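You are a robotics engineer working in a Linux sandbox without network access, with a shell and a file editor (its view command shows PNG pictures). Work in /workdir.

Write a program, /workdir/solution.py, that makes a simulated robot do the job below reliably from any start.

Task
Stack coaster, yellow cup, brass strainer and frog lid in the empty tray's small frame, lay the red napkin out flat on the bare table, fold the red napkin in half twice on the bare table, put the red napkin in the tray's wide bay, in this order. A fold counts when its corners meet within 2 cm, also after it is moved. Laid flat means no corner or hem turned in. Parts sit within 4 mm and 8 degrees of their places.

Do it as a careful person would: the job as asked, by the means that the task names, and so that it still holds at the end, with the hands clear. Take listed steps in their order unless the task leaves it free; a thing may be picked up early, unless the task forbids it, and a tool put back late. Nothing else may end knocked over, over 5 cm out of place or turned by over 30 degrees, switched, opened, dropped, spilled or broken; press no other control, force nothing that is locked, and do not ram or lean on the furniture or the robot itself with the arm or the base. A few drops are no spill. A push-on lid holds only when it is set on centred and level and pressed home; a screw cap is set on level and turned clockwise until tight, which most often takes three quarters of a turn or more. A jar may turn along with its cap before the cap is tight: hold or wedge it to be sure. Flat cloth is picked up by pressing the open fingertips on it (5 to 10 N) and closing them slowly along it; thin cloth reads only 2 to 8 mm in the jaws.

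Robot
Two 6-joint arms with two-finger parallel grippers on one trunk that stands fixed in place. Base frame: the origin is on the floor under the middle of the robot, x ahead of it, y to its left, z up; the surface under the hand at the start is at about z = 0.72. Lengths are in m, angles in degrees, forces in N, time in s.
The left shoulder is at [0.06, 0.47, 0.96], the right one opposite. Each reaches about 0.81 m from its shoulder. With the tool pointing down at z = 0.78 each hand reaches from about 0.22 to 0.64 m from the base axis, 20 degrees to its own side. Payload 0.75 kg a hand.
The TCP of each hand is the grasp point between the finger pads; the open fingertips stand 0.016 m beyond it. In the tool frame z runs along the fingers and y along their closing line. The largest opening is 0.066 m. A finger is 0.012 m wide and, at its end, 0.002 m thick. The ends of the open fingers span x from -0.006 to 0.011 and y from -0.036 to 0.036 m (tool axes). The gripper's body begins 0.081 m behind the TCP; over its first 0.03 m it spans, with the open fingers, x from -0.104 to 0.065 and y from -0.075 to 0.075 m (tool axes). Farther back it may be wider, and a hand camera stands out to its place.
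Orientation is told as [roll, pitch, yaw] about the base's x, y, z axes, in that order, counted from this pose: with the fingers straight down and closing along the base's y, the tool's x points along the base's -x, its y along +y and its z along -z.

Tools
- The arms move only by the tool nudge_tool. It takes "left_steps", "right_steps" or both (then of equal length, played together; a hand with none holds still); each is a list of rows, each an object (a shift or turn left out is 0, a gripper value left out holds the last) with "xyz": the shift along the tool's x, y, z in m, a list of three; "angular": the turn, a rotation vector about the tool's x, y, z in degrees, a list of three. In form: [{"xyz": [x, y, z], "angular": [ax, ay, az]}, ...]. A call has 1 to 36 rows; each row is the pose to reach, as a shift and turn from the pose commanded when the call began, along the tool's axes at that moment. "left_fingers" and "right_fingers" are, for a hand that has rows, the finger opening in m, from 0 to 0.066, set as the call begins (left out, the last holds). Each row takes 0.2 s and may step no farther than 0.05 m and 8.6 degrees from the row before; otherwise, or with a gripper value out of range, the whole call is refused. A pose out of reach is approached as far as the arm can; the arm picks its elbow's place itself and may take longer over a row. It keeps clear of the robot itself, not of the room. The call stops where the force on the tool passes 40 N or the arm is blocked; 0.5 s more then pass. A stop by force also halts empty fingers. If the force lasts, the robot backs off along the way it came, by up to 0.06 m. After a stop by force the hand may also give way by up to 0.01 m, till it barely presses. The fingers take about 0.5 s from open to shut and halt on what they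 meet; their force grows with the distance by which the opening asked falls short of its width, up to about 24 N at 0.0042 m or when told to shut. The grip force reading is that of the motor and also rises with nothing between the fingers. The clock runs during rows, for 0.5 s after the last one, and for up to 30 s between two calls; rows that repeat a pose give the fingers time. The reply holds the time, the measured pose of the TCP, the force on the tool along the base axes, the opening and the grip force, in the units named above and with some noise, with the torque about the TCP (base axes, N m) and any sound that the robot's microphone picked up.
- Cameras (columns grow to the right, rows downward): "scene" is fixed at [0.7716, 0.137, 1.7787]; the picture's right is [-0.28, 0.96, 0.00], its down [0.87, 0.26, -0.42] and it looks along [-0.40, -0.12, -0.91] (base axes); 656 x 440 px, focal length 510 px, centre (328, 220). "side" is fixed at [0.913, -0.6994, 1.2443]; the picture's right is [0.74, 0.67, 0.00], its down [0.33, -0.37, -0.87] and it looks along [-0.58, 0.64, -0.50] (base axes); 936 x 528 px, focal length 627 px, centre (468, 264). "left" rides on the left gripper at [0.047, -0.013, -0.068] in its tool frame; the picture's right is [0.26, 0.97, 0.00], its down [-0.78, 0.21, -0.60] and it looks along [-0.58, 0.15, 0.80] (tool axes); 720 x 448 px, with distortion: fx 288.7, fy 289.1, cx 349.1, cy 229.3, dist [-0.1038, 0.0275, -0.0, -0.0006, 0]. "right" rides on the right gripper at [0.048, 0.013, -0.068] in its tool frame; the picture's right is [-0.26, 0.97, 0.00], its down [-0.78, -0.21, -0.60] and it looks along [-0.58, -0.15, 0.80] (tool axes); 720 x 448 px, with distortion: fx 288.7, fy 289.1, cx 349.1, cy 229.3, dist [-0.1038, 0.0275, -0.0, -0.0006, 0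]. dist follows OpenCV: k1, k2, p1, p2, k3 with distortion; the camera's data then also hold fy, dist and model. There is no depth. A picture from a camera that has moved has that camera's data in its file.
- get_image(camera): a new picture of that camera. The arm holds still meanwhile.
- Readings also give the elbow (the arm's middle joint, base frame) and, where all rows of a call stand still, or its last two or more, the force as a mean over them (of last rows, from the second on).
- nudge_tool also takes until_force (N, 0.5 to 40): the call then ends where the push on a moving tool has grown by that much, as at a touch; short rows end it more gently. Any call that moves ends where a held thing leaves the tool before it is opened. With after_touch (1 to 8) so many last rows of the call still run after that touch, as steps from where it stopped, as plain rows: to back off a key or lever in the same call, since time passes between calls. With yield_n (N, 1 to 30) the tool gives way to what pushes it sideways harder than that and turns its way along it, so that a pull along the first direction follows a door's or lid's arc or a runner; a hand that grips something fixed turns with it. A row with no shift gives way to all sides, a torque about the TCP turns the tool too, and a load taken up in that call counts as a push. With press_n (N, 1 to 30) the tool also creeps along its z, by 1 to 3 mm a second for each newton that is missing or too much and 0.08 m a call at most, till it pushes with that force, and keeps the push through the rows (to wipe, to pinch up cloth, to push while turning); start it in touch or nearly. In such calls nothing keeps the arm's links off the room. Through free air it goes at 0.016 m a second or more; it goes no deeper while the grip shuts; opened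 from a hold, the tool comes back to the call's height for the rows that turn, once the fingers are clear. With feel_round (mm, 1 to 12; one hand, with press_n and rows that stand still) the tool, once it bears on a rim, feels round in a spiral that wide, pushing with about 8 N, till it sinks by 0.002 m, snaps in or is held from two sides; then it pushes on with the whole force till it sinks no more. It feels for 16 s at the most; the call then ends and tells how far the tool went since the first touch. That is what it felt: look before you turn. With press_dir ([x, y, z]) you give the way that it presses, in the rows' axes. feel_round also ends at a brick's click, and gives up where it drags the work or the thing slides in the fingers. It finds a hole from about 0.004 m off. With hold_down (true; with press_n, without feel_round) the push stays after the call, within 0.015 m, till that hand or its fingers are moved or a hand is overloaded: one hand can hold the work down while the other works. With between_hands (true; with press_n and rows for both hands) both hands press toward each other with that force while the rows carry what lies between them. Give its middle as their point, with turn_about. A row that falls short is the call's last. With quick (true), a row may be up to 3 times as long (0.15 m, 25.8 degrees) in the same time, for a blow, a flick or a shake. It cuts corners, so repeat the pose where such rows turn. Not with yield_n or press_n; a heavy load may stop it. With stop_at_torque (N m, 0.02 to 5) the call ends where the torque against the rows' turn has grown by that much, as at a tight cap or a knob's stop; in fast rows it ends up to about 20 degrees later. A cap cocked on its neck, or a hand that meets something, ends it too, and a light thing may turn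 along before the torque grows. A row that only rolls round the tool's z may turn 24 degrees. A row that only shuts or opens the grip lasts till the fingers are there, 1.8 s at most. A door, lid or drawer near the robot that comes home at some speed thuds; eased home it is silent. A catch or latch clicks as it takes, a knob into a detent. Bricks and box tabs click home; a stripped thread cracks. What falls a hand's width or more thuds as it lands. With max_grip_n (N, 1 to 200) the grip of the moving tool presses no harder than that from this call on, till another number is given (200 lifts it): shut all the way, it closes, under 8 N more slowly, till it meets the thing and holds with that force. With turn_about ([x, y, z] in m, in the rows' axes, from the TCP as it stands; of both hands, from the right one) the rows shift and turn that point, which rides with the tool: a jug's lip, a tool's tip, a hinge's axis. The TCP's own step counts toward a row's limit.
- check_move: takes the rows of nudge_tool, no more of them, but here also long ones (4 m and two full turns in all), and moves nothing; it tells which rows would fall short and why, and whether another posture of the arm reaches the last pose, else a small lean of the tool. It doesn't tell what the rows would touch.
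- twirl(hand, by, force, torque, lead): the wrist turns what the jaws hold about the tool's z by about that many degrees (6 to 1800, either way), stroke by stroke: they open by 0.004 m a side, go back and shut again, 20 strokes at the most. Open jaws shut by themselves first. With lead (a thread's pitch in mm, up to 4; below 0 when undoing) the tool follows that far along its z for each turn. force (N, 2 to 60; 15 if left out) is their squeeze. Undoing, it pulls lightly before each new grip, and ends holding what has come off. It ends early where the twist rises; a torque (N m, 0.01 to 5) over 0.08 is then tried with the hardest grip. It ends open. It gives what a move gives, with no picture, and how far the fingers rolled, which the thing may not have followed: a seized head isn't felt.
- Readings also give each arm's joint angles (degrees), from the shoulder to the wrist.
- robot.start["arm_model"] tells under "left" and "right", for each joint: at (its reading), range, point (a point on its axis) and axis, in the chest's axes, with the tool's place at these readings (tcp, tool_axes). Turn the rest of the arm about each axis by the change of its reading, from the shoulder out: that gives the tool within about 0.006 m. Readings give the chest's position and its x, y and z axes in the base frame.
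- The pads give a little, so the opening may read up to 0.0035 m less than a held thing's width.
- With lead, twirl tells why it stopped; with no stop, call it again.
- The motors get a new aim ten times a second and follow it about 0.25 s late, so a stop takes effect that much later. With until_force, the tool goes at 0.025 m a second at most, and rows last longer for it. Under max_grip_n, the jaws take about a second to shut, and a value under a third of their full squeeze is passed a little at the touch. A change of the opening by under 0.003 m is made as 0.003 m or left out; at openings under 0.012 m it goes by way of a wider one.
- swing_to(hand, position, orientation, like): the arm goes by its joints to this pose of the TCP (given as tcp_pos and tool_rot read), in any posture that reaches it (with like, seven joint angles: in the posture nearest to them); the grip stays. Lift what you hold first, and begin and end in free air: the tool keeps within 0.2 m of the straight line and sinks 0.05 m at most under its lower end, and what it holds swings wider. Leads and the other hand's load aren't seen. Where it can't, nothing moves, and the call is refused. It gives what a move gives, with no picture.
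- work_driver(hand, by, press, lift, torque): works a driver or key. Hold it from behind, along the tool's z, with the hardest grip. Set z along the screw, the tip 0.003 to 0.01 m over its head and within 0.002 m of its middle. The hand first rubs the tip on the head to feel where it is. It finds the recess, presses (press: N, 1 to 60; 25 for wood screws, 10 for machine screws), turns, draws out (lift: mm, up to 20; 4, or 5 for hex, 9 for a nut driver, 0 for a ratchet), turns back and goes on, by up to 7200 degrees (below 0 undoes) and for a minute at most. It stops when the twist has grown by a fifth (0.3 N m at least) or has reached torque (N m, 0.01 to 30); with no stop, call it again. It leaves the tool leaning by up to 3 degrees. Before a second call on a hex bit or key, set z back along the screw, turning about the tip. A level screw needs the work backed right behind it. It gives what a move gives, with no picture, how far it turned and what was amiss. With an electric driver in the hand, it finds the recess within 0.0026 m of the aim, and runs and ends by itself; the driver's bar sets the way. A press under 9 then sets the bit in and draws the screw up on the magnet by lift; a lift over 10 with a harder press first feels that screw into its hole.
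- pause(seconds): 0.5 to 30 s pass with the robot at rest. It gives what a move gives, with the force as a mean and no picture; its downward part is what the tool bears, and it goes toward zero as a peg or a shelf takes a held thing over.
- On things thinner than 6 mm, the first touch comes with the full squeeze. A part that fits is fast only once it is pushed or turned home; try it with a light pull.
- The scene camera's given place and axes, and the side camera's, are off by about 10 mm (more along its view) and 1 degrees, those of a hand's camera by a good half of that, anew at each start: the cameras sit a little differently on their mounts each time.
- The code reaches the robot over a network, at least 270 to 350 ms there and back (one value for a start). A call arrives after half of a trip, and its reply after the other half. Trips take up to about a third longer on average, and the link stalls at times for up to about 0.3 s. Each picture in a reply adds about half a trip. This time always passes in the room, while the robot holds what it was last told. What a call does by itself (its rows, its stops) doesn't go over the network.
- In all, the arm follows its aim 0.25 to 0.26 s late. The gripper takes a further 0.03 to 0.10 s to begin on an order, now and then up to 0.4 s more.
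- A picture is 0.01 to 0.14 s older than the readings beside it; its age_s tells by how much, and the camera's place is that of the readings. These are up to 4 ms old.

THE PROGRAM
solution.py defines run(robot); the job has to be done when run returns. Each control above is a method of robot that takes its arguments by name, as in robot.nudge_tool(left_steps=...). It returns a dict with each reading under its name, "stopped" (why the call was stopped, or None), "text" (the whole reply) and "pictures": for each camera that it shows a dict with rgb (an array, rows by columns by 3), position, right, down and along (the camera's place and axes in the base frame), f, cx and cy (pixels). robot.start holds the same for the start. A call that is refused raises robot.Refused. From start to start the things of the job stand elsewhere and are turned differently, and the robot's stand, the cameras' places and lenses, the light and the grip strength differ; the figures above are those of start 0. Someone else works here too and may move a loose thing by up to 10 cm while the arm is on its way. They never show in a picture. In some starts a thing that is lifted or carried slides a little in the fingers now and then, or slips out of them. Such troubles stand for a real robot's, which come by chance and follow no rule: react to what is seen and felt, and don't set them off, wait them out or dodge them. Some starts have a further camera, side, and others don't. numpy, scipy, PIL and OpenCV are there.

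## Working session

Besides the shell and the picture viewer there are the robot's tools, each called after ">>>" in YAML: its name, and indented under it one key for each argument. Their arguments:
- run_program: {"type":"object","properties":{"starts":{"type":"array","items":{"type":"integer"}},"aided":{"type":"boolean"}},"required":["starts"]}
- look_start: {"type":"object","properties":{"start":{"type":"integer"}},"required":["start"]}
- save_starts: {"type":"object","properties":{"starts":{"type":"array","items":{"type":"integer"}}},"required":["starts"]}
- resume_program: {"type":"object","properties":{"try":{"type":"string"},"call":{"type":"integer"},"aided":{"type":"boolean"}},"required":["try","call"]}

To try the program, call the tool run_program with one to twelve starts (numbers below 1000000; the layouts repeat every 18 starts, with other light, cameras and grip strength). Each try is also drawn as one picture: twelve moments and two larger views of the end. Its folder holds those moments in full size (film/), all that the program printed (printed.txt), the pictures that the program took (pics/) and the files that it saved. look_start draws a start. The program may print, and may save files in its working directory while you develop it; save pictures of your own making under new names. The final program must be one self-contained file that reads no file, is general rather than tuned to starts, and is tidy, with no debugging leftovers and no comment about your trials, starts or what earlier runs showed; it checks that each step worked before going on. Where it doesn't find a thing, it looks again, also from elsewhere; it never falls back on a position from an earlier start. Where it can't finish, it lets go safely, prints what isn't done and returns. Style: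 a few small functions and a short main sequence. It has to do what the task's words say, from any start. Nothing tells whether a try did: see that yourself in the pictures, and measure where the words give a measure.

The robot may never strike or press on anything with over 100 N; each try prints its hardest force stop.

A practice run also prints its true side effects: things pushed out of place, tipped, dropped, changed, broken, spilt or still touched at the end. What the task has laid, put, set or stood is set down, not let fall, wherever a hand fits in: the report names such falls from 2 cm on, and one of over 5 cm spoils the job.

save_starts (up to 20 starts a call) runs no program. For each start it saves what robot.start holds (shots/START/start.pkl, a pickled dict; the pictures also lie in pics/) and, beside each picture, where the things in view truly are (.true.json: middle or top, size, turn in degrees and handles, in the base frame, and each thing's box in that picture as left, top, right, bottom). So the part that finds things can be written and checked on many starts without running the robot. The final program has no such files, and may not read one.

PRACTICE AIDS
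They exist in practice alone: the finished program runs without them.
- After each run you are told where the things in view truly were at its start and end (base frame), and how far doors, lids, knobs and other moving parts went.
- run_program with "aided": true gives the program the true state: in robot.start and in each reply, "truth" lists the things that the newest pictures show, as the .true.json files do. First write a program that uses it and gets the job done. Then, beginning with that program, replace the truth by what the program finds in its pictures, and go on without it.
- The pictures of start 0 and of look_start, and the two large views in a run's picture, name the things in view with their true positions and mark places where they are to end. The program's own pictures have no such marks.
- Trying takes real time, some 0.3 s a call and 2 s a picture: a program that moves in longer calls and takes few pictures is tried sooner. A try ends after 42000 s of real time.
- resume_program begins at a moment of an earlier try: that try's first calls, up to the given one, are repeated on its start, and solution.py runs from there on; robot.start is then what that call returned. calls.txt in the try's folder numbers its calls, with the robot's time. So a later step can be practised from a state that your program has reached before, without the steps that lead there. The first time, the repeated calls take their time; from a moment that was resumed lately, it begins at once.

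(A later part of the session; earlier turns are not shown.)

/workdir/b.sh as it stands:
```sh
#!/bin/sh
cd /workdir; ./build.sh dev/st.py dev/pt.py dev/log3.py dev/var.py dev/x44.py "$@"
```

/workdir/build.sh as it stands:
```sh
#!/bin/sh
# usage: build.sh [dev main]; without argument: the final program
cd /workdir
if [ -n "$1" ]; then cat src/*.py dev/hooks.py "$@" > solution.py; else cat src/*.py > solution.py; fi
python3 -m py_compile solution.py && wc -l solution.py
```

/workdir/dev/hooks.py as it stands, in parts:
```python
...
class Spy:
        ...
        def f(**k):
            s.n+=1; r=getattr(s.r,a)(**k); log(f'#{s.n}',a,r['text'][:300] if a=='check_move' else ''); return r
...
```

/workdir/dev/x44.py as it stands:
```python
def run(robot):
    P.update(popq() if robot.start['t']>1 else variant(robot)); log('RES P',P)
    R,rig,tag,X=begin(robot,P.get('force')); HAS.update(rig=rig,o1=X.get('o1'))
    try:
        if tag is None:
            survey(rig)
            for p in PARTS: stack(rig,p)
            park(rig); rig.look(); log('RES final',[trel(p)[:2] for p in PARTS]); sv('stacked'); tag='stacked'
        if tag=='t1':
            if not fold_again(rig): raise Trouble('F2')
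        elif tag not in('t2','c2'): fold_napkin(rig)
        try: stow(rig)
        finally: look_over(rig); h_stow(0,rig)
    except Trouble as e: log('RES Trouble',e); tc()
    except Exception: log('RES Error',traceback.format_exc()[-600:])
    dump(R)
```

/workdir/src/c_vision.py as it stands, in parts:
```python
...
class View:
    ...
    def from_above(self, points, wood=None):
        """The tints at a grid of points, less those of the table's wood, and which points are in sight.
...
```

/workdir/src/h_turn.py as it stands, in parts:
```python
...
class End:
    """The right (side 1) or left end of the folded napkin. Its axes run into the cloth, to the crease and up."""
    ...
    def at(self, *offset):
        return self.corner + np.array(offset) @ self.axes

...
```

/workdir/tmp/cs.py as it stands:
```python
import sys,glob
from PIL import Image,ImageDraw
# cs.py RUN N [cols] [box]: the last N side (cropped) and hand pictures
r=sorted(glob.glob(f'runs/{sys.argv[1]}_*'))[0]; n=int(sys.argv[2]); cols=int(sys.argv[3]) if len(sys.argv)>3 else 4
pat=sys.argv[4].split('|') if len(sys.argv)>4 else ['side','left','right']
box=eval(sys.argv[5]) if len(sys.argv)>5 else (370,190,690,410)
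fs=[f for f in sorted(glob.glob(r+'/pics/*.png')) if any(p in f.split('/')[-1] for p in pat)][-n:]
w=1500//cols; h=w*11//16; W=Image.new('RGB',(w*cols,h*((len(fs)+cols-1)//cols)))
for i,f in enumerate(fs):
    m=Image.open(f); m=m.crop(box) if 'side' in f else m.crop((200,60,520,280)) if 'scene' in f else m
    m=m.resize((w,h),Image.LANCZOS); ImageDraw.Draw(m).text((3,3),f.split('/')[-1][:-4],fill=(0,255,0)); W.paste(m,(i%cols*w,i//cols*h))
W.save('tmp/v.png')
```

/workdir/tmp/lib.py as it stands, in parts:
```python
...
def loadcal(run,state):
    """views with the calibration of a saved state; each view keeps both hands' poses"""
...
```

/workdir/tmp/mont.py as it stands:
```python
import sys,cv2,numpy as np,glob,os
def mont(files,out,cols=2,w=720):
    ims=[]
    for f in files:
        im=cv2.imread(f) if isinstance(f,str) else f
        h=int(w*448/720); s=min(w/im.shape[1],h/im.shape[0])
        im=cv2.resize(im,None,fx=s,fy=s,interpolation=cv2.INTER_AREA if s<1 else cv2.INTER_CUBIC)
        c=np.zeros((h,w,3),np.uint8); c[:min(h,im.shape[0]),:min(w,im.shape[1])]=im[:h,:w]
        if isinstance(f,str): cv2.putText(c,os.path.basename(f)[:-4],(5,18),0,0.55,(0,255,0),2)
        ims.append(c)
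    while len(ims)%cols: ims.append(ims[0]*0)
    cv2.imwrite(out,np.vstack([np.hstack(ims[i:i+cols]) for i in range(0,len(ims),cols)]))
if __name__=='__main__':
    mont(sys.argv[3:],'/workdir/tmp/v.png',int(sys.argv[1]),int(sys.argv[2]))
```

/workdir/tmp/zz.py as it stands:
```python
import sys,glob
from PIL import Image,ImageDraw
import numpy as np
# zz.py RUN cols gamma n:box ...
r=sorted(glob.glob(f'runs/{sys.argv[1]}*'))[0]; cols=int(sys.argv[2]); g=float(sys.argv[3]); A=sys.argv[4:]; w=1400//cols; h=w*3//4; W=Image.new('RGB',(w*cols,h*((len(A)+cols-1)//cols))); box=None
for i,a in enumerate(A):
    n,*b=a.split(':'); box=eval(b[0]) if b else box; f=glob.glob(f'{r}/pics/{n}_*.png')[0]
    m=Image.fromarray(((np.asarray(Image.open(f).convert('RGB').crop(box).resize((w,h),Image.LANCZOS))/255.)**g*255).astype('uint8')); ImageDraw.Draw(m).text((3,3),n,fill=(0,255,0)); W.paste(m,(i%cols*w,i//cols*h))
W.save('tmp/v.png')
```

View /workdir/tmp/v.png

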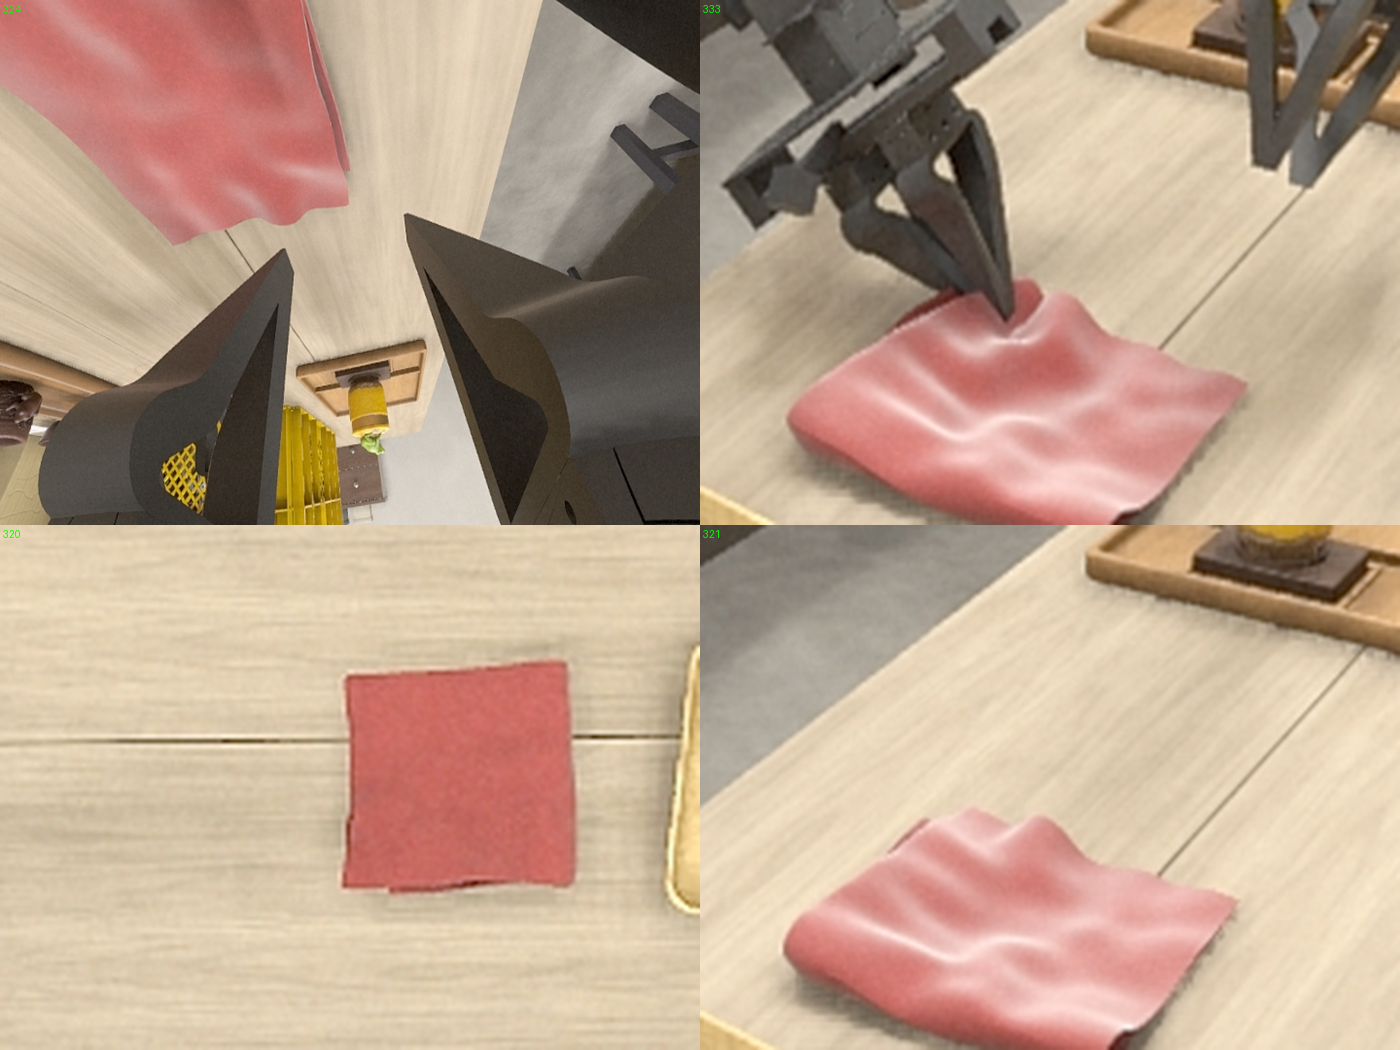

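```bash
cd /workdir && python3 tmp/zz.py 201 2 0.7 297 300 299:380,170,680,400 302; echo "dict(along=.042)" > dev/q.txt; ./b.sh
```

```text
2051 solution.py
```

View /workdir/tmp/v.png

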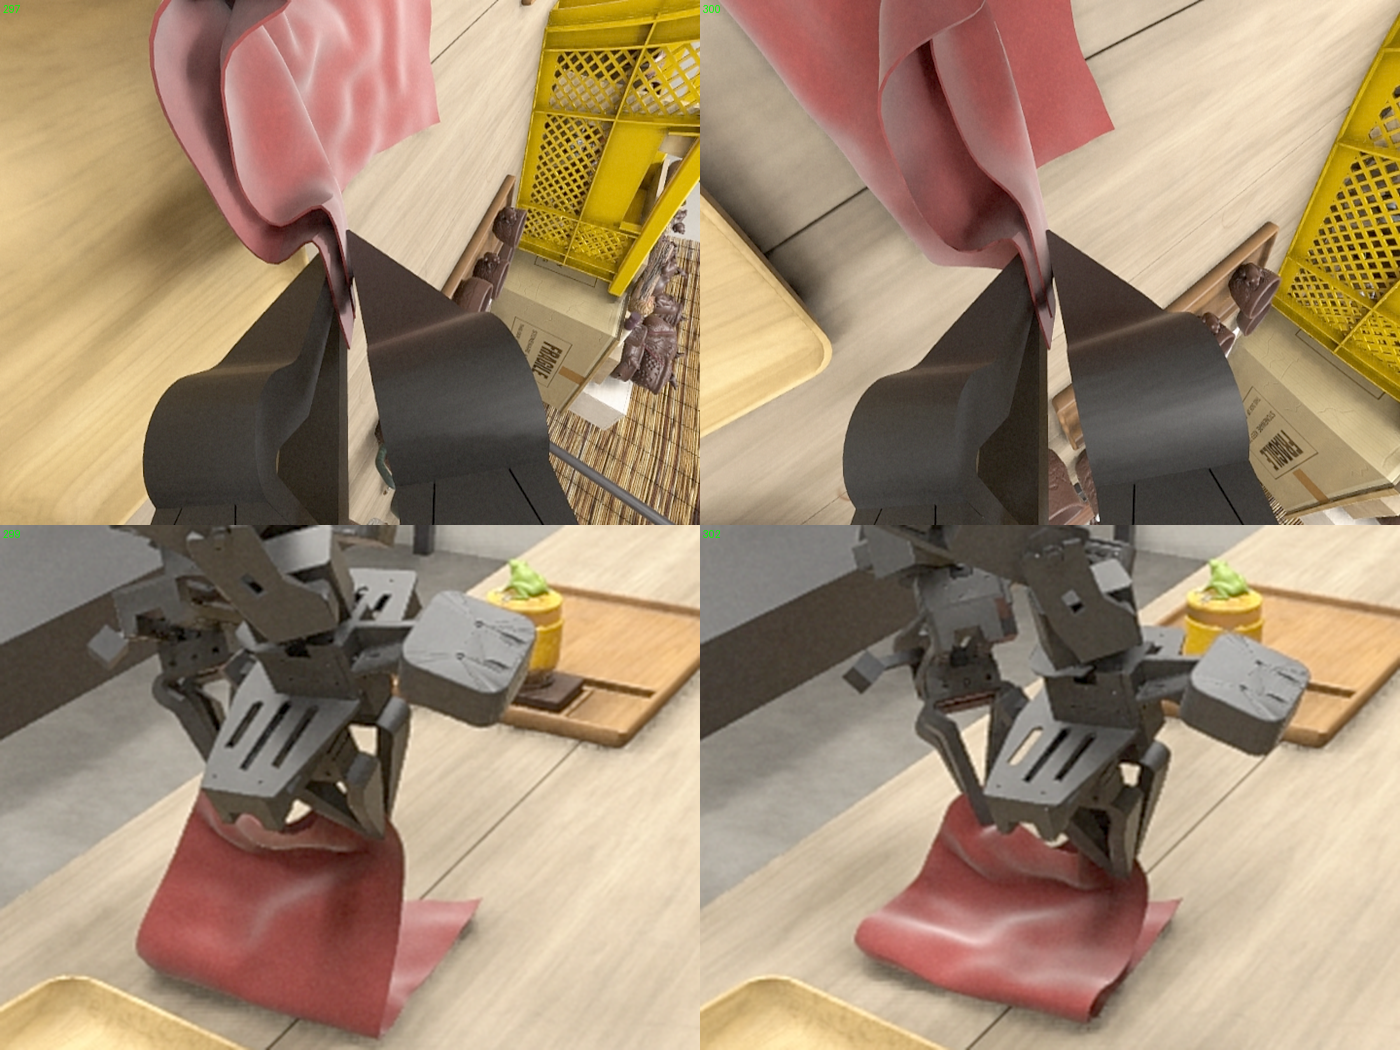

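>>> resume_program:
  try: "runs/201_start77"
  call: 276
  aided: true

```text
start 77: the program ran to its end; ended at 595 s after 55 calls; force stops 0; side effects: none; picture: runs/202_start77/film.png
truly, at the start (base frame, m): wooden coaster middle [0.535, 0.364, 0.728], turned 6.0 degrees; yellow guest cup middle [0.655, 0.22, 0.745], turned 102.0 degrees; brass strainer middle [0.438, 0.171, 0.736], turned 28.0 degrees; frog lid middle [0.332, 0.219, 0.737], turned -62.0 degrees; red napkin middle [0.416, -0.261, 0.738], its own corners [[0.35, -0.178, 0.749], [0.328, -0.314, 0.748], [0.483, -0.345, 0.725], [0.498, -0.195, 0.73]], 31% lying open; bare table top [0.493, 0.14, 0.72], turned -90.0 degrees; tray's wide bay top [0.385, 0.464, 0.726], turned -90.0 degrees; guest tray middle [0.385, 0.42, 0.728], turned -90.0 degrees; bamboo dish middle [0.419, -0.262, 0.731], turned -97.0 degrees; spare wooden slat middle [0.692, 0.485, 0.886], turned -90.0 degrees; white tea cup middle [0.702, 0.558, 0.872], turned 145.0 degrees; purple-banded tea cup middle [0.665, 0.635, 0.876], turned 171.0 degrees; white-rimmed tasting cup middle [0.795, 0.253, 0.754], turned -160.0 degrees
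truly, at the end (base frame, m): wooden coaster middle [0.385, 0.326, 0.734], turned 90.0 degrees; yellow guest cup middle [0.386, 0.325, 0.765], turned 50.0 degrees; brass strainer middle [0.385, 0.324, 0.784], turned 41.0 degrees; frog lid middle [0.385, 0.323, 0.811], turned -25.0 degrees; red napkin middle [0.383, 0.461, 0.73], its own corners [[0.456, 0.398, 0.728], [0.454, 0.399, 0.727], [0.452, 0.406, 0.732], [0.456, 0.404, 0.728]], 28% lying open; bare table top [0.493, 0.14, 0.72], turned -90.0 degrees; tray's wide bay top [0.385, 0.464, 0.726], turned -90.0 degrees; bamboo dish middle [0.413, -0.261, 0.731], turned -98.0 degrees; guest tray middle [0.385, 0.42, 0.728], turned -90.0 degrees
```

```bash
cd /workdir && grep ^RES runs/202_*/dev.txt | cut -c1-260; ls runs/202_start77/film | tail -3; python3 tmp/cs.py 202 20 5 "side|left" "(330,120,730,395)"
```

```text
RES Q dict(along=.042)
RES P {'along': 0.042}
RES  overview 0.0192 [140, 152] 2 0.91 [127, 143, 134, 140] (0.27, 0.742)
RES end -1 [487, 32] -86 [[10, 10, 0], [4, -1, 2], [-5, 1, 1], [-3, -2, 4]]
RES  crease [-15, 135]
RES  pinched 0.0027 hd-267 t41>12 [21, 105, 4] moved [[5, -11, 0], [6, -11, 0], [6, -12, 0], [6, -10, 0]]
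RES  sight ([-1, -12], [[15, 12, 0], [12, 1, 1], [4, 4, 1], [7, 3, 3]])
RES  slide hd3 t59>-104 [79, 56, -22] [-4, 60, 11] [[13, 12, 1], [11, 1, 1], [3, 3, 1], [6, 2, 3]]
RES  slide hd3 t58>-104 [77, 55, -17] [23, 63, 5] [[12, 13, 1], [10, 3, 1], [2, 5, 1], [6, 4, 4]]
RES  slide hd4 t58>-104 [71, 60, -7] [24, 16, 5] [[19, 8, 11], [16, 0, 15], [9, 2, 18], [13, 2, 19]]
RES  taken True [0.0031, 0.0027] [[-1, 2, -10], [-5, 2, -17], [0, 0, -24], [0, 0, -23]] [25, 16, 101, 36]
RES  carry up 0.0029 hd-42 t30>-40 [15, -496, 190] [[-3, 0, -10], [-5, -1, -16], [1, -1, -23], [0, -3, -20]]
RES  carry lay 0.0029 hd-134 t30>-138 [-103, 125, 200] [[-4, 3, -14], [-5, 3, -21], [2, 2, -28], [3, 1, -26]]
RES  carry lay 0.0029 hd-125 t25>-126 [-31, 59, 100] [[-4, 4, -14], [-6, 3, -19], [1, 2, -26], [2, 0, -25]]
RES  carry lay 0.0029 hd-100 t15>-100 [31, -6, 29] [[-4, 3, -13], [-6, 2, -19], [1, 1, -25], [1, 0, -24]]
RES  off [418, 418] [[1, 0, 42], [-1, 0, 49], [1, 8, 53], [-1, 8, 52]] tip [-2, 1, 29]
RES  off [425, 417] [[1, 1, 43], [-1, -1, 49], [3, 6, 53], [2, 6, 52]] tip [-8, 3, 29]
RES  off [455, 403] [[-1, 1, 7], [1, -1, 8], [1, 6, 8], [-3, 8, 12]] tip [3, 8, 30]
RES  overview 0.0192 [140, 143] 5 0.96 [133, 138, 133, 138] (0.28, 0.746)
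RES STOW 3D 9 xy 8 [[-1, -3, 7], [2, -4, 8], [2, 2, 8], [-3, 4, 12]] box [-74, -76] [71, 75] (0.28, 0.746)
09_593s.png
10_594s.png
11_595s.png
```

View /workdir/tmp/v.png

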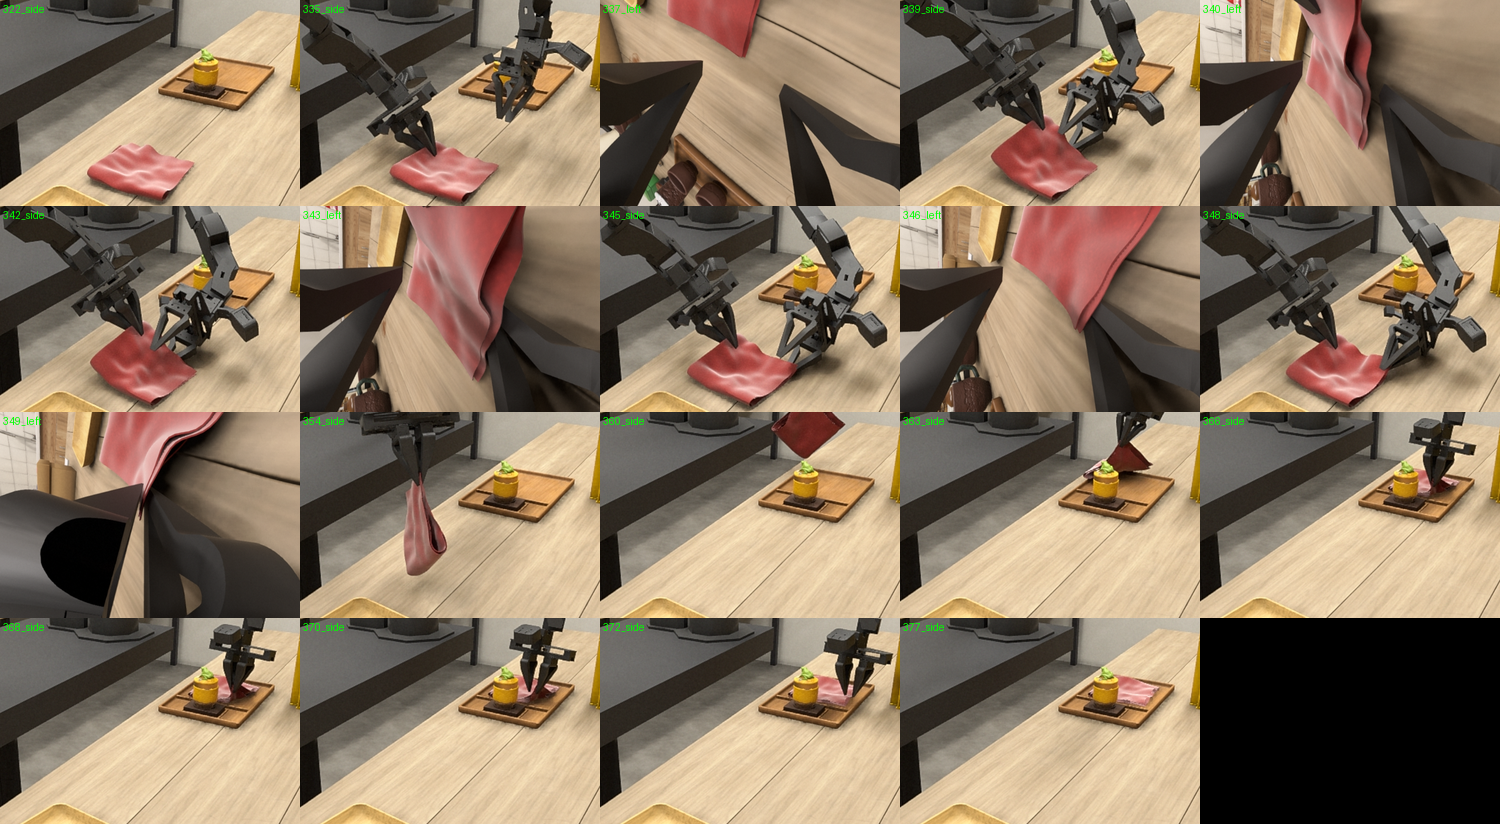

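```bash
cd /workdir; cat src/d_survey.py | sed -n 1,156p; cat tmp/dry.py; S=1 python3 tmp/dry3.py 5
```

```text
# ---------------------------------------------------------------- the survey

def park(rig, arms=None):
    """Takes the hands up and out of the scene camera's way."""
    goals = {arm: hand_pose([.16, .22 * side, .97], -70 * side) for arm, side in zip(rig.arms, (1, -1))
             if arm in (arms or rig.arms) and norm(arm.tip - [.16, .22 * side, .97]) > 0.03}
    if goals:
        rig.travel(goals, grip=OPEN)


def find_crate(view):
    """The corner of the tall yellow crate that is nearest to the work, or None."""
    red, yellow, light = np.moveaxis(view.tints - view.mount.wood, -1, 0)
    labels, _ = ndimage.label(ndimage.binary_opening((yellow - 1.5 * red + light.clip(0) / 2 > .4) & (view.clear > 0)))
    sizes = np.bincount(labels[labels > 0], minlength=1)
    if sizes.max() < 1200:
        return None
    pixels = np.argwhere(labels == sizes.argmax())[:, ::-1]
    rim, foot = (np.percentile(view.ground(pixels, height), 0.2, axis=0) for height in (0.31, 0))
    return np.maximum(rim, foot - 0.012)


def find_edge(view):
    """How far ahead the table begins."""
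    points = grid([TRAY.place[0] - .17, DISH.place[1] + .13], TRAY.place - [.085, .15, 0], .003)
    tints = np.median(view.from_above(points)[0], 1) * [3, 3, 1]
    return points[1 + norm(tints[2:] - tints[:-2]).argmax(), 0, 0] + .005


def mark(room, *things):
    """Tells the room where these things stand."""
    for thing in things:
        top = thing.hull[:, 2].max() + (0.025 if thing is LID else 0.002)
        room.put(thing.name, thing.place + UP * top / 2, [*thing.half, top / 2], thing.yaw)


def furnish(room, view, margin):
    """Tells the room where the table's edge, the tray, the dish and the crate are."""
    room.edge = find_edge(view)
    mark(room, TRAY, DISH)
    corner = find_crate(view)
    if corner is not None:
        room.put("crate", at_height(corner + 0.2, 0.155), np.array([.2, .2, .155]) + margin)


def find_parts(view, parts, low, high):
    """Puts each part where it matches best and no other has been found. Returns those found."""
    view, found = copy.copy(view), []
    view.clear = view.clear.copy()
    for part in parts:
        pose, score = part.spot(view, low, high)
        if score > 0.55:
            part.put(pose)
            found.append(part)
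            cv2.fillConvexPoly(view.clear, cv2.convexHull(view.project(apply(pose, part.hull)).astype(np.int32)), 0)
    return found


def first_look(rig):
    """Finds all things roughly in the scene picture."""
    for attempt in range(3):
        view = rig.look()
        missing = []
        for thing, low, high in ((TRAY, [.2, 0], [.65, .6]), (DISH, [.2, -.6], [.75, 0])):
            pose, score = thing.spot(view, low, high, cell=0.004)
            thing.put(pose)
            missing += [thing] * bool(score < 0.45)
        found = find_parts(view, PARTS, [TRAY.place[0] - .14, DISH.place[1] + .13], TRAY.place + [.35, .02, 0])
        missing += [part for part in PARTS if part not in found]
        if not missing:
            return view
    raise Trouble("cannot find the " + ", ".join(thing.name for thing in missing))


def tour(rig):
    """Pictures of the things from both hands, in many postures."""
    near = sorted((part.place for part in PARTS), key=lambda place: norm(place - rig.right.shoulder))
    tray, dish, middle = TRAY.place, DISH.place, (near[0] + near[1]) / 2
    stops = [((tray, 0, 0, .24), (near[0], 30, 35, .2)),
             ((tray, 35, 0, .15), (middle, 70, 40, .14)),
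             ((tray - [0, .06, 0], -20, 15, .1), (near[0], 120, 20, .12)),
             ((tray, -70, -10, .17), (dish, 90, 15, .15)),
             ((near[2], -30, 35, .16), (dish, 0, 0, .2)),
             ((middle, -100, 30, .13), (dish, -45, 15, .11)),
             ((near[0], -30, 15, .11), (dish, 20, -20, .13))]
    views = []
    for stop in stops:
        rig.travel({arm: aimed(*aim) for arm, aim in zip(rig.arms, stop)}, over=0.09)
        views += [rig.look(arm) for arm in rig.arms]
    return views


def fingertips(arm, views):
    """A term that ties a hand's camera to its open fingertips, which are dark in all its pictures."""
    view = views[0]
    light = np.sort([view.rgb.max(2) for view in views], 0)[-2]
    dark = np.argwhere(ndimage.binary_opening(light < 0.6 * np.exp(arm.wood[2]), np.ones((2, 2))))[:, ::-1]
    tips = np.array([[.006, side * (view.width / 2 + .0005), 0] for side in (-1, 1)])

    def pixels(points):
        return view.project(apply(view.hand, points))

    near = [dark[norm(dark - pixel) < 60] for pixel in pixels(tips)]
    if not all(map(len, near)):
        raise Trouble(f"cannot see the {arm.side} fingertips")
    found = [part[np.argmax(part @ way)] for part, way in zip(near, pixels(tips * [1, .97, 1] + UP * .002) - pixels(tips))]
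    return lambda: np.repeat(pixels(tips) - found, 25), arm


def sighting(thing, view):
    """A term that ties a thing to where its colour shows in a picture, or None."""
    if not view.shows(thing.place, 0.55):
        return None
    pose, score = thing.spot(view, thing.place - .06, thing.place + .06, cell=0.004, yaw=thing.yaw)
    pixel = view.project(pose[:3, 3] + UP * thing.height)
    return (lambda: view.project(thing.place + UP * thing.height) - pixel, view.mount, thing) if score > 0.6 else None


def calibrate(rig, views):
    """Finds the errors of the arms and the cameras, together with the places of the things."""
    unknowns = [*rig.arms, rig.stand, *THINGS]
    tips = [fingertips(arm, [view for view in views if view.mount is arm]) for arm in rig.arms]
    adjust(tips, unknowns, 5)
    sightings = [term for view in views for thing in THINGS if (term := sighting(thing, view))]
    for scale in (12, 5, 2, 2):
        adjust(tips + sightings, unknowns, scale)
    for reach in (16, 16, 12, 12, 10, 8, 8, 6, 6, 5, 4, 4, 3, 3):
        edges = [thing.edges(view, reach) for view in views for thing in THINGS if view.shows(thing.place, 0.55)]
        adjust(tips + [term for term, _ in edges], unknowns, max(reach / 4, 0.6), rounds=2)
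    return np.mean([share for _, share in edges])


def survey(rig):
    """Finds all things and calibrates the arms and the cameras on them."""
    for attempt in range(2):
        park(rig)
        scene = first_look(rig)
        furnish(rig.room, scene, 0.035)
        if calibrate(rig, [scene, *tour(rig)]) > 0.45:
            return furnish(rig.room, scene, 0.003)
    raise Trouble("the cameras do not agree on where the things are")


def look_over(rig):
    """A scene picture with the hands out of the way. Finds the tray and the dish again if they have moved."""
    park(rig)
    view = rig.look()
    for thing in (TRAY, DISH):
        pose, score = thing.spot(view, thing.place - .12, thing.place + .12, cell=0.004)
        if score > 0.45 and norm(pose[:3, 3] - thing.place) > .015:
            thing.put(pose)
            thing.fit([view])
            mark(rig.room, thing)
    return view
import sys,os; sys.path.insert(0,'tmp')
from lib import *
class Dry(Rig):
    def __init__(s,n):
        Rig.__init__(s,Fake(startof(n))); T=truth(n); s.reset()
        for k,th in NAMES.items():
            th.put(level([*T[k]['centre'][:2],TABLE],wrap(T[k]['yaw']+90,90 if th is DISH else 180)))
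        mark(s.room,TRAY,DISH); s.room.edge=TRAY.place[0]-.128; s.room.put('crate',at_height(TRAY.place+[.344,.231,0],.155),[.203,.203,.158])
    def reset(s): s.j4=s.j6=s.miss=s.worst=0; s.j5=99
    def stat(s):
        r=f"{s.j4:.0f}/{s.j5:.0f}/{s.j6:.0f}"+(f" MISS{s.miss*1000:.0f}" if s.miss>.002 else '')+(f" S{s.worst*1000:.0f}" if s.worst>.003 else ''); s.reset(); return r
    def ease(s,*a,**k):
        e,w=Rig.ease(s,*a,**k)
        if not any(a[1]): return e,w
        s.worst=max(s.worst,w)
        if w>.003 and not k.get('alone') and os.environ.get('V'):
            for i,g in enumerate(e):
                G={**now(s.arms),**g}; P={x:p[None] for x,p in G.items()}; W={x:x.width for x in G}; t=s.room.strain(P,W)[0]
                if t.max()>.003:
                    nb=len(Room.RADII); names=['span','near','bend','roll','wedge']+['table']*(nb-6)+[f'{b}{j}' for b in s.room.boxes for j in range(nb)]
                    names=[x.side[0]+':'+n for x in G for n in names]+[f'arms{j}' for j in range(nb)]
                    print('   ',i,len(e),[(names[j],round(t[j]*1000)) for j in np.argsort(-t)[:3]],[(p[:3,3].round(3).tolist(),round(heading(p[:3,1])-90),round(np.degrees(np.arccos(-p[2,2]))),round(heading(p[:3,2]))) for p in G.values()])
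        return e,w
    def move(s,*st,speed=.14,grip=None,**k):
        for g in fill([now(st[0]),*st],.02,4):
            for a,p in g.items():
                a.joints,m=a.solve(p,a.joints); d=np.degrees(a.joints); s.miss=max(s.miss,m); s.j4=max(s.j4,abs(d[3])); s.j5=min(s.j5,d[4]); s.j6=max(s.j6,abs(d[5]))
                if grip is not None: a.width=max(grip,.003)
        return True
    def stay(s,arms,rows=1,grip=None,**k):
        for a in arms:
            if grip is not None: a.width=.053 if k.get('max_grip_n')==22 else max(grip,.003)
    def look(s,arm=None): return None
def still_there(*a): return True
def in_hand(*a): pass
if __name__=='__main__':
  import lib; lib.still_there=still_there; lib.in_hand=in_hand
  for n in map(int,sys.argv[1:] or range(18)):
    r=Dry(n); o=[]
    try:
        park(r); tour(r); o.append('tour '+r.stat()); mark(r.room,*PARTS)
        for p in PARTS:
            del r.room.boxes[p.name]; c,*plan=plan_grip(r,p,p.pose,seat(p))
            if c>=NO_WAY: o.append(p.name[:3]+' NOWAY'); p.put(seat(p))
            else: shift(r,p,seat(p),*plan); o.append(f"{p.name[:3]} {plan[0].side[0]}{plan[1]},{plan[2]:.0f},{plan[3]:.0f} "+r.stat())
            mark(r.room,p)
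        park(r); r.reset()
        class O: middle=DISH.place
        lib.overview=lambda *a:O; draw_out(r,lay_site(r.room)); o.append('draw '+r.stat()+str(r.right.tip[:2].round(2)))
    except Trouble as e: o.append(str(e)+r.stat())
    print(n,' | '.join(o))
5 [0.33  0.043] | pin 42/45/39['hd-90 t35>-9', 'hd0 t30>90'] | sli 93/41/49['hd-90 t35>-9', 'hd0 t53>90'] | sli 94/41/47['hd-90 t35>-9', 'hd0 t53>90'] | sli 92/41/43['hd-90 t35>-9', 'hd0 t53>90'] | far 103/27/98['hd8 t33>-35', 'hd0 t27>68'] | far 36/27/134['hd38 t32>-35', 'hd0 t18>57'] | far 47/23/160['hd55 t34>-34', 'hd1 t15>46'] | off 48/24/162 | 
    y0.006 | pin 54/32/51['hd-0 t30>-90', 'hd-270 t35>9'] | sli 77/39/25['hd-0 t58>-108', 'hd-270 t35>9'] | sli 76/42/22['hd0 t58>-108', 'hd-270 t35>9'] | sli 74/40/17['hd-0 t58>-108', 'hd-270 t35>9'] | up 69/40/24['hd-45 t30>-45', 'hd70 t0>75'] | lay 31/52/162['hd-134 t29>-138', 'hd70 t0>75'] | lay 18/65/162['hd-125 t25>-125', 'hd70 t0>75'] | lay 24/41/145['hd-100 t15>-100', 'hd70 t0>75'] | off 22/42/117
```

```bash
cd /workdir && cat tmp/t2.py; cat tmp/lib.py; sed -n 1,95p src/c_vision.py; cat build.sh; ls dev
```

```text
from lib import *
run=glob.glob(f'runs/{sys.argv[1]}_*')[0]; st=[l.split()[2] for l in open(run+'/dev.txt') if l.startswith('state file')]
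rig,V=loadcal(run,st[0] if st else statefor(run)); ims=[]
for v in V:
    n=int(v.f.split('/')[-1].split('_')[0])
    if str(n) in sys.argv[2:]:
        t=v.tints-v.mount.wood; r=t[...,0]-t[...,1]; im=np.zeros(v.rgb.shape,np.uint8)
        for lo,c in ((.08,(60,60,60)),(.15,(0,0,255)),(.22,(0,200,0)),(.3,(255,255,0)),(.4,(255,0,0))): im[r>lo]=c
        im[v.clear<1]//=2
        ims.append(im[0:400,180:540])
Image.fromarray(np.hstack(ims)).save('tmp/v.png')
import sys; sys.path.insert(0,"/workdir/tmp")
import pickle,sys,json,glob,time
for f in sorted(glob.glob('/workdir/src/*.py')): exec(compile(open(f).read(),f,'exec'))
np.set_printoptions(precision=3,suppress=True,linewidth=200)
def truth(n):
    T={}
    for f in glob.glob(f'/workdir/shots/{n}/pics/*.true.json'):
        for t in json.load(open(f))['things']: T[t['name']]=t
    if 'guest tray' not in T: b=T["tray's wide bay"]['top']; T['guest tray']=dict(centre=[b[0],b[1]-.044,.728],yaw=-90.,foot_top_z=[.72,.736])
    return T
def startof(n): return pickle.load(open(f'/workdir/shots/{n}/start.pkl','rb'))
def furnish_true(room,T):
    t=np.array(T['guest tray']['centre']); d=T['bamboo dish']
    room.put('tray',t,[.095,.14,.008]); room.put('stack',[t[0],t[1]-.0915,.775],[.026,.026,.055])
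    room.put('dish',d['centre'],[.086,.086,.011],d['yaw']); room.put('crate',[t[0]+.115+.2,t[1]+.04+.2,.875],[.2,.2,.155])
NAMES={'guest tray':TRAY,'bamboo dish':DISH,'wooden coaster':COASTER,'yellow guest cup':CUP,'brass strainer':STRAINER,'frog lid':LID}
def tpose(t):
    return level([*t['centre'][:2],t['foot_top_z'][0] if 'foot_top_z' in t else TABLE],t['yaw']+90)
def draw(view,things,im=None,s=1):
    im=cv2.resize(view.rgb[...,::-1].copy(),None,fx=s,fy=s,interpolation=cv2.INTER_CUBIC) if im is None else im
    for th in things:
        p=view.project(apply(th.pose,th.hull))
        if np.abs(p).max()<3000: cv2.polylines(im,[cv2.convexHull(((p+.5)*s*16-8).astype(np.int32))],True,(0,255,0),1,cv2.LINE_AA,4)
    return im
from mont import mont
from PIL import Image
class Fake:
    def __init__(s,start): s.start=start
def loadrun(run):
    start,P=pickle.load(open(run+'/log.pkl','rb')); rig=Rig(Fake(start)); V=[]; T={t['name']:t for t in start.get('truth',[])}
    F=sorted([f for f in glob.glob(run+'/pics/*.png') if '/000_' not in f],key=lambda f:int(f.split('/')[-1].split('_')[0]))[-len(P):]
    for (n,cam,last,pic,tr),f in zip(P,F):
        for a in rig.arms: a.note(last)
        T.update({t['name']:t for t in tr or []})
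        m=rig.stand if cam=='scene' else getattr(rig,cam,None)
        if m is None: continue
        v=View({**pic,'rgb':np.array(Image.open(f).convert('RGB'))},m,[a for a in rig.arms if a is not m]); v.n=n; v.f=f; v.T=dict(T); V.append(v)
    return rig,V,T
def loadcal(run,state):
    """views with the calibration of a saved state; each view keeps both hands' poses"""
    S=pickle.load(open(state,'rb')); start,P=pickle.load(open(run+'/log.pkl','rb')); start=dict(start); start['arm_model']=S['model']; rig=Rig(Fake(start)); V=[]
    for a,e,w in zip((*rig.arms,rig.stand),S['err'],S['woods']): a.error,a.wood=e,w
    for th,p in zip(THINGS,S['poses']): th.put(p)
    rig.room.boxes,rig.room.edge=S['boxes'],S['edge']; T={}
    F=sorted([f for f in glob.glob(run+'/pics/*.png') if '/000_' not in f],key=lambda f:int(f.split('/')[-1].split('_')[0]))[-len(P):]
    for (n,cam,last,pic,tr),f in zip(P,F):
        for a in rig.arms: a.note(last)
        T.update({t['name']:t for t in tr or []})
        m=rig.stand if cam=='scene' else getattr(rig,cam,None)
        if m is None: continue
        v=View({**pic,'rgb':np.array(Image.open(f).convert('RGB'))},m,[a for a in rig.arms if a is not m]); v.n=n; v.f=f; v.T=dict(T); v.hands=[(a.pose,a.width) for a in rig.arms]; V.append(v)
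    return rig,V
def statefor(run,tag='stacked'):
    """the state file saved in this run"""
    L=open(run+'/dev.txt').read().split('\n'); i=[k for k,l in enumerate(L) if l.startswith('RES state '+tag)][0]
    import re; t=float(re.search(r't=([\d.]+)',[l for l in L[:i] if l.startswith('#') and ' t=' in l][-1])[1]); n=int(L[i].split()[-1])
    return [f for f in glob.glob(f'/workdir/states/{t:.1f}_*.pkl') if pickle.load(open(f,'rb'))['n']==n][0]


# ---------------------------------------------------------------- pictures

class Stand:
    """The scene camera's mount: its shift and turn from the given place."""

    SPREAD = np.array([.015] * 3 + [.025] * 3)
    side = "scene"

    def __init__(self):
        self.error, self.wood = np.zeros(6), None


class View:
    """One picture, and the way between its pixels and the base frame."""

    def __init__(self, picture, mount, others=()):
        self.rgb, self.mount = np.asarray(picture["rgb"]), mount
        axes = np.array([picture["right"], picture["down"], picture["along"]]).T
        self.given = frame(Rotation.from_matrix(axes).as_matrix(), picture["position"])
        self.lens = np.array([[picture["f"], 0, picture["cx"]],
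                              [0, picture.get("fy", picture["f"]), picture["cy"]], [0, 0, 1.0]])
        self.warp = np.array(picture.get("dist", np.zeros(5)), float)
        self.clear = np.ones(self.rgb.shape[:2], np.float32)
        if isinstance(mount, Arm):
            self.joints, self.width = mount.joints, mount.width
            self.given = np.linalg.inv(mount.read) @ self.given
        self.known = None
        self.mask_arms(others)
        soft = cv2.GaussianBlur(self.rgb.astype(np.float32), (0, 0), 0.7)
        logs = np.log(soft + 8)
        self.warmth = (soft[..., 0] - soft[..., 2]) / (soft.sum(2) + 10)
        self.tints = np.dstack([logs[..., 0] - logs[..., 1], logs[..., 1] - logs[..., 2], np.log(soft.mean(2) + 8)])
        if mount.wood is None:
            tints, seen = self.from_above(grid([.36, -.4], [.7, .3], .005), wood=0)
            bright = tints[seen][tints[seen][:, 2] > np.percentile(tints[seen][:, 2], 40)]
            mount.wood = np.median(bright, 0)

    def poses(self):
        """The poses of the hand, if any, and of the camera, with the mount's errors as now known."""
        error = self.mount.error
        if self.known is None or (self.known[0] != error).any():
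            hand = self.mount.true_pose(self.joints, error) if isinstance(self.mount, Arm) else np.eye(4)
            self.known = error.copy(), hand, hand @ nudged(self.given, error[-6:])
        return self.known[1:]

    hand = property(lambda self: self.poses()[0])
    pose = property(lambda self: self.poses()[1])

    def shows(self, point, within=9.0):
        """Whether a point falls on the picture; for a hand's camera, also whether it is this near."""
        near = norm(point - self.pose[:3, 3]) < within or isinstance(self.mount, Stand)
        return near and bool(np.all(np.abs(self.project(point) / self.clear.shape[::-1] - 0.5) < 0.55))

    def mask_arms(self, others):
        """Marks the pixels that the camera's own fingers or the other arms may cover."""
        eye = self.pose[:3, 3]
        if isinstance(self.mount, Arm):
            for side in (-1, 1):
                outline = [(x, side * (self.width / 2 + y), -back) for back, x0, x1, y1 in FINGER
                           for x in (x0, x1) for y in (-.002, y1)]
                pixels = self.project(apply(self.hand, outline)).astype(np.int32)
                cv2.fillConvexPoly(self.clear, cv2.convexHull(pixels), 0)
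        for arm in others:
            for ball, radius in zip(*arm.outline()):
                if (ball - eye) @ self.pose[:3, 2] > 0.5 * norm(ball - eye):
                    size = self.lens[0, 0] * (radius + 0.003) / ((ball - eye) @ self.pose[:3, 2])
                    cv2.circle(self.clear, self.project(ball).astype(int).tolist(), int(size), 0, -1)

    def without(self, *things):
        """The same picture with these things masked."""
        view = copy.copy(self)
        view.clear = self.clear.copy()
        for thing in things:
            pixels = self.project(apply(thing.pose, thing.hull * [1.1, 1.1, 1])).astype(np.int32)
            cv2.fillConvexPoly(view.clear, cv2.convexHull(pixels), 0)
        return view

    def project(self, points):
        """Pixels of points; those far outside the field of view stay far outside."""
        seen = (np.asarray(points) - self.pose[:3, 3]) @ self.pose[:3, :3]
        depth = np.maximum(seen[..., 2], 1e-3)
        x, y = seen[..., 0] / depth, seen[..., 1] / depth
        k1, k2, p1, p2, k3 = self.warp
        r = np.minimum(x * x + y * y, 4)
        gain = 1 + r * (k1 + r * (k2 + r * k3))
        u = x * gain + 2 * p1 * x * y + p2 * (r + 2 * x * x)
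        v = y * gain + 2 * p2 * x * y + p1 * (r + 2 * y * y)
        return np.stack([u, v], -1) * self.lens[[0, 1], [0, 1]] + self.lens[:2, 2]

    def rays(self, pixels):
        pixels = np.asarray(pixels, float).reshape(-1, 1, 2)
        flat = cv2.undistortPointsIter(pixels, self.lens, self.warp, None, None, (3, 30, 1e-9))[:, 0]
        return unit(np.c_[flat, np.ones(len(flat))] @ self.pose[:3, :3].T)
#!/bin/sh
# usage: build.sh [dev main]; without argument: the final program
cd /workdir
if [ -n "$1" ]; then cat src/*.py dev/hooks.py "$@" > solution.py; else cat src/*.py > solution.py; fi
python3 -m py_compile solution.py && wc -l solution.py
cam.py
col.py
fit0.py
fit1.py
fit2.py
fric.py
hooks.py
kin.py
log1.py
log2.py
log3.py
pt.py
q.txt
sfm.py
st.py
t1.py
var.py
x1.py
x10.py
x11.py
x12.py
x13.py
x14.py
x15.py
x2.py
x20.py
x21.py
x22.py
x23.py
x24.py
x25.py
x26.py
x27.py
x3.py
x30.py
x31.py
x32.py
x33.py
x34.py
x35.py
x36.py
x37.py
x38.py
x39.py
x4.py
x40.py
x41.py
x42.py
x43.py
x44.py
x45.py
x46.py
x5.py
x6.py
x7.py
x8.py
x9.py
```

```bash
cd /workdir && cat > tmp/u1.py <<'EOF'
from lib import *
for r,n,c,yaw,side in ((201,339,(488+7,32+5),-87,-1),(202,340,(487+12,33),-86,-1),(201,285,(471,-81),95,1),(201,336,(495,37),-87,-1),(202,337,(499,33),-86,-1)):
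    run=glob.glob(f'runs/{r}_*')[0]; st=[l.split()[2] for l in open(run+'/dev.txt') if l.startswith('state file')]
    rig,V=loadcal(run,st[0]); v=[v for v in V if int(v.f.split('/')[-1].split('_')[0])==n][0]; end=End(np.array(c)/1000,yaw,side)
    pts=np.array([[end.at(u,w,.002) for w in np.arange(.03,.131,.01)] for u in np.arange(0,.081,.01)])
    t,seen=v.from_above(pts); print(r,n); print(np.where(seen,(t[...,0]-t[...,1])*100,-99).astype(int))
EOF
python3 tmp/u1.py
```

```text
201 339
[[  1 -99 -99 -99   1   0  -1  -1   0   0 -99]
 [ 40  52  12   1   2   1   1   1   1   0 -99]
 [ 63  52  58  59  25  15  18  47  62  75 -99]
 [ 29  49  41  47  74  87  61  68  64  60 -99]
 [ 29  39  47  37  74  86  84  41  67  66 -99]
 [ 29  31  79  35  72  85  86  40  73  67 -99]
 [ 38  40  61  31  66  79  89  43  48  55 -99]
 [ 36  42  38  32  62  91  88  44  46  49  57]
 [ 31  30  39  48  89 101 119  58  43  51  53]]
202 340
[[  0 -99 -99 -99   1   0   0  -2  -2   1 -99]
 [ 41  49  25   0  -1   0   0   0   0   0 -99]
 [ 32  37  43  44   0  -1   3  -1   0   0 -99]
 [ 33  37  30  40  73  79  72   0  -6   0 -99]
 [ 27  37  30  40  66  81  73  44  -1  -1 -99]
 [ 36  30  26  44  72  76  86  54  55  -4   1]
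 [ 49  30  28  32  84  88  92  72  79 100  88]
 [ 44  27  30  26  26  36  46  57  63  67  72]
 [ 40  33  25  23  31  23  38  47  53  59  66]]
201 285
[[  2 -99 -99 -99   0   0   0   0   0   1   0]
 [ 34  38   1   3  -1   2   1   0   1   1   0]
 [ 45  38  36   3   0   0   0   0   0   0   1]
 [ 48  45  27  48  -3   2   1   0   0   1   0]
 [ 42  43  40  28  46   2  -1   0  -2  -1   0]
 [ 42  40  52  32  38  66   1   0   1   0   0]
 [ 49  30  52  40  50  55  44   3  -4  -2   0]
 [ 56  43  41  50  22  52  49   0   2  -2  -1]
 [ 63  53  21  38  23  33  63   2   0  -1   1]]
201 336
[[  0   0   0 -99 -99 -99 -99 -99 -99 -99 -99]
 [ 78  75  66 -99 -99 -99 -99 -99 -99 -99 -99]
 [ 78  75  76 -99 -99 -99 -99 -99 -99 -99 -99]
 [ 75  77  74 -99 -99 -99 -99 -99 -99 -99 -99]
 [ 76  75 -99 -99 -99 -99 -99 -99 -99 -99 -99]
 [ 80  77 -99 -99 -99 -99 -99 -99 -99 -99 -99]
 [ 82  80 -99 -99 -99 -99 -99 -99 -99 -99 -99]
 [ 66  63 -99 -99 -99 -99 -99 -99 -99 -99 -99]
 [ 51  50 -99 -99 -99 -99 -99 -99 -99 -99 -99]]
202 337
[[  1   1   1   1 -99 -99 -99 -99 -99 -99 -99]
 [ 80  76  77  76 -99 -99 -99 -99 -99 -99 -99]
 [ 80  77  79 -99 -99 -99 -99 -99 -99 -99 -99]
 [ 79  78  76 -99 -99 -99 -99 -99 -99 -99 -99]
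 [ 68  68  72 -99 -99 -99 -99 -99 -99 -99 -99]
 [ 71  63  72 -99 -99 -99 -99 -99 -99 -99 -99]
 [ 75  69  73 -99 -99 -99 -99 -99 -99 -99 -99]
 [ 69  60 -99 -99 -99 -99 -99 -99 -99 -99 -99]
 [ 61  59 -99 -99 -99 -99 -99 -99 -99 -99 -99]]
```

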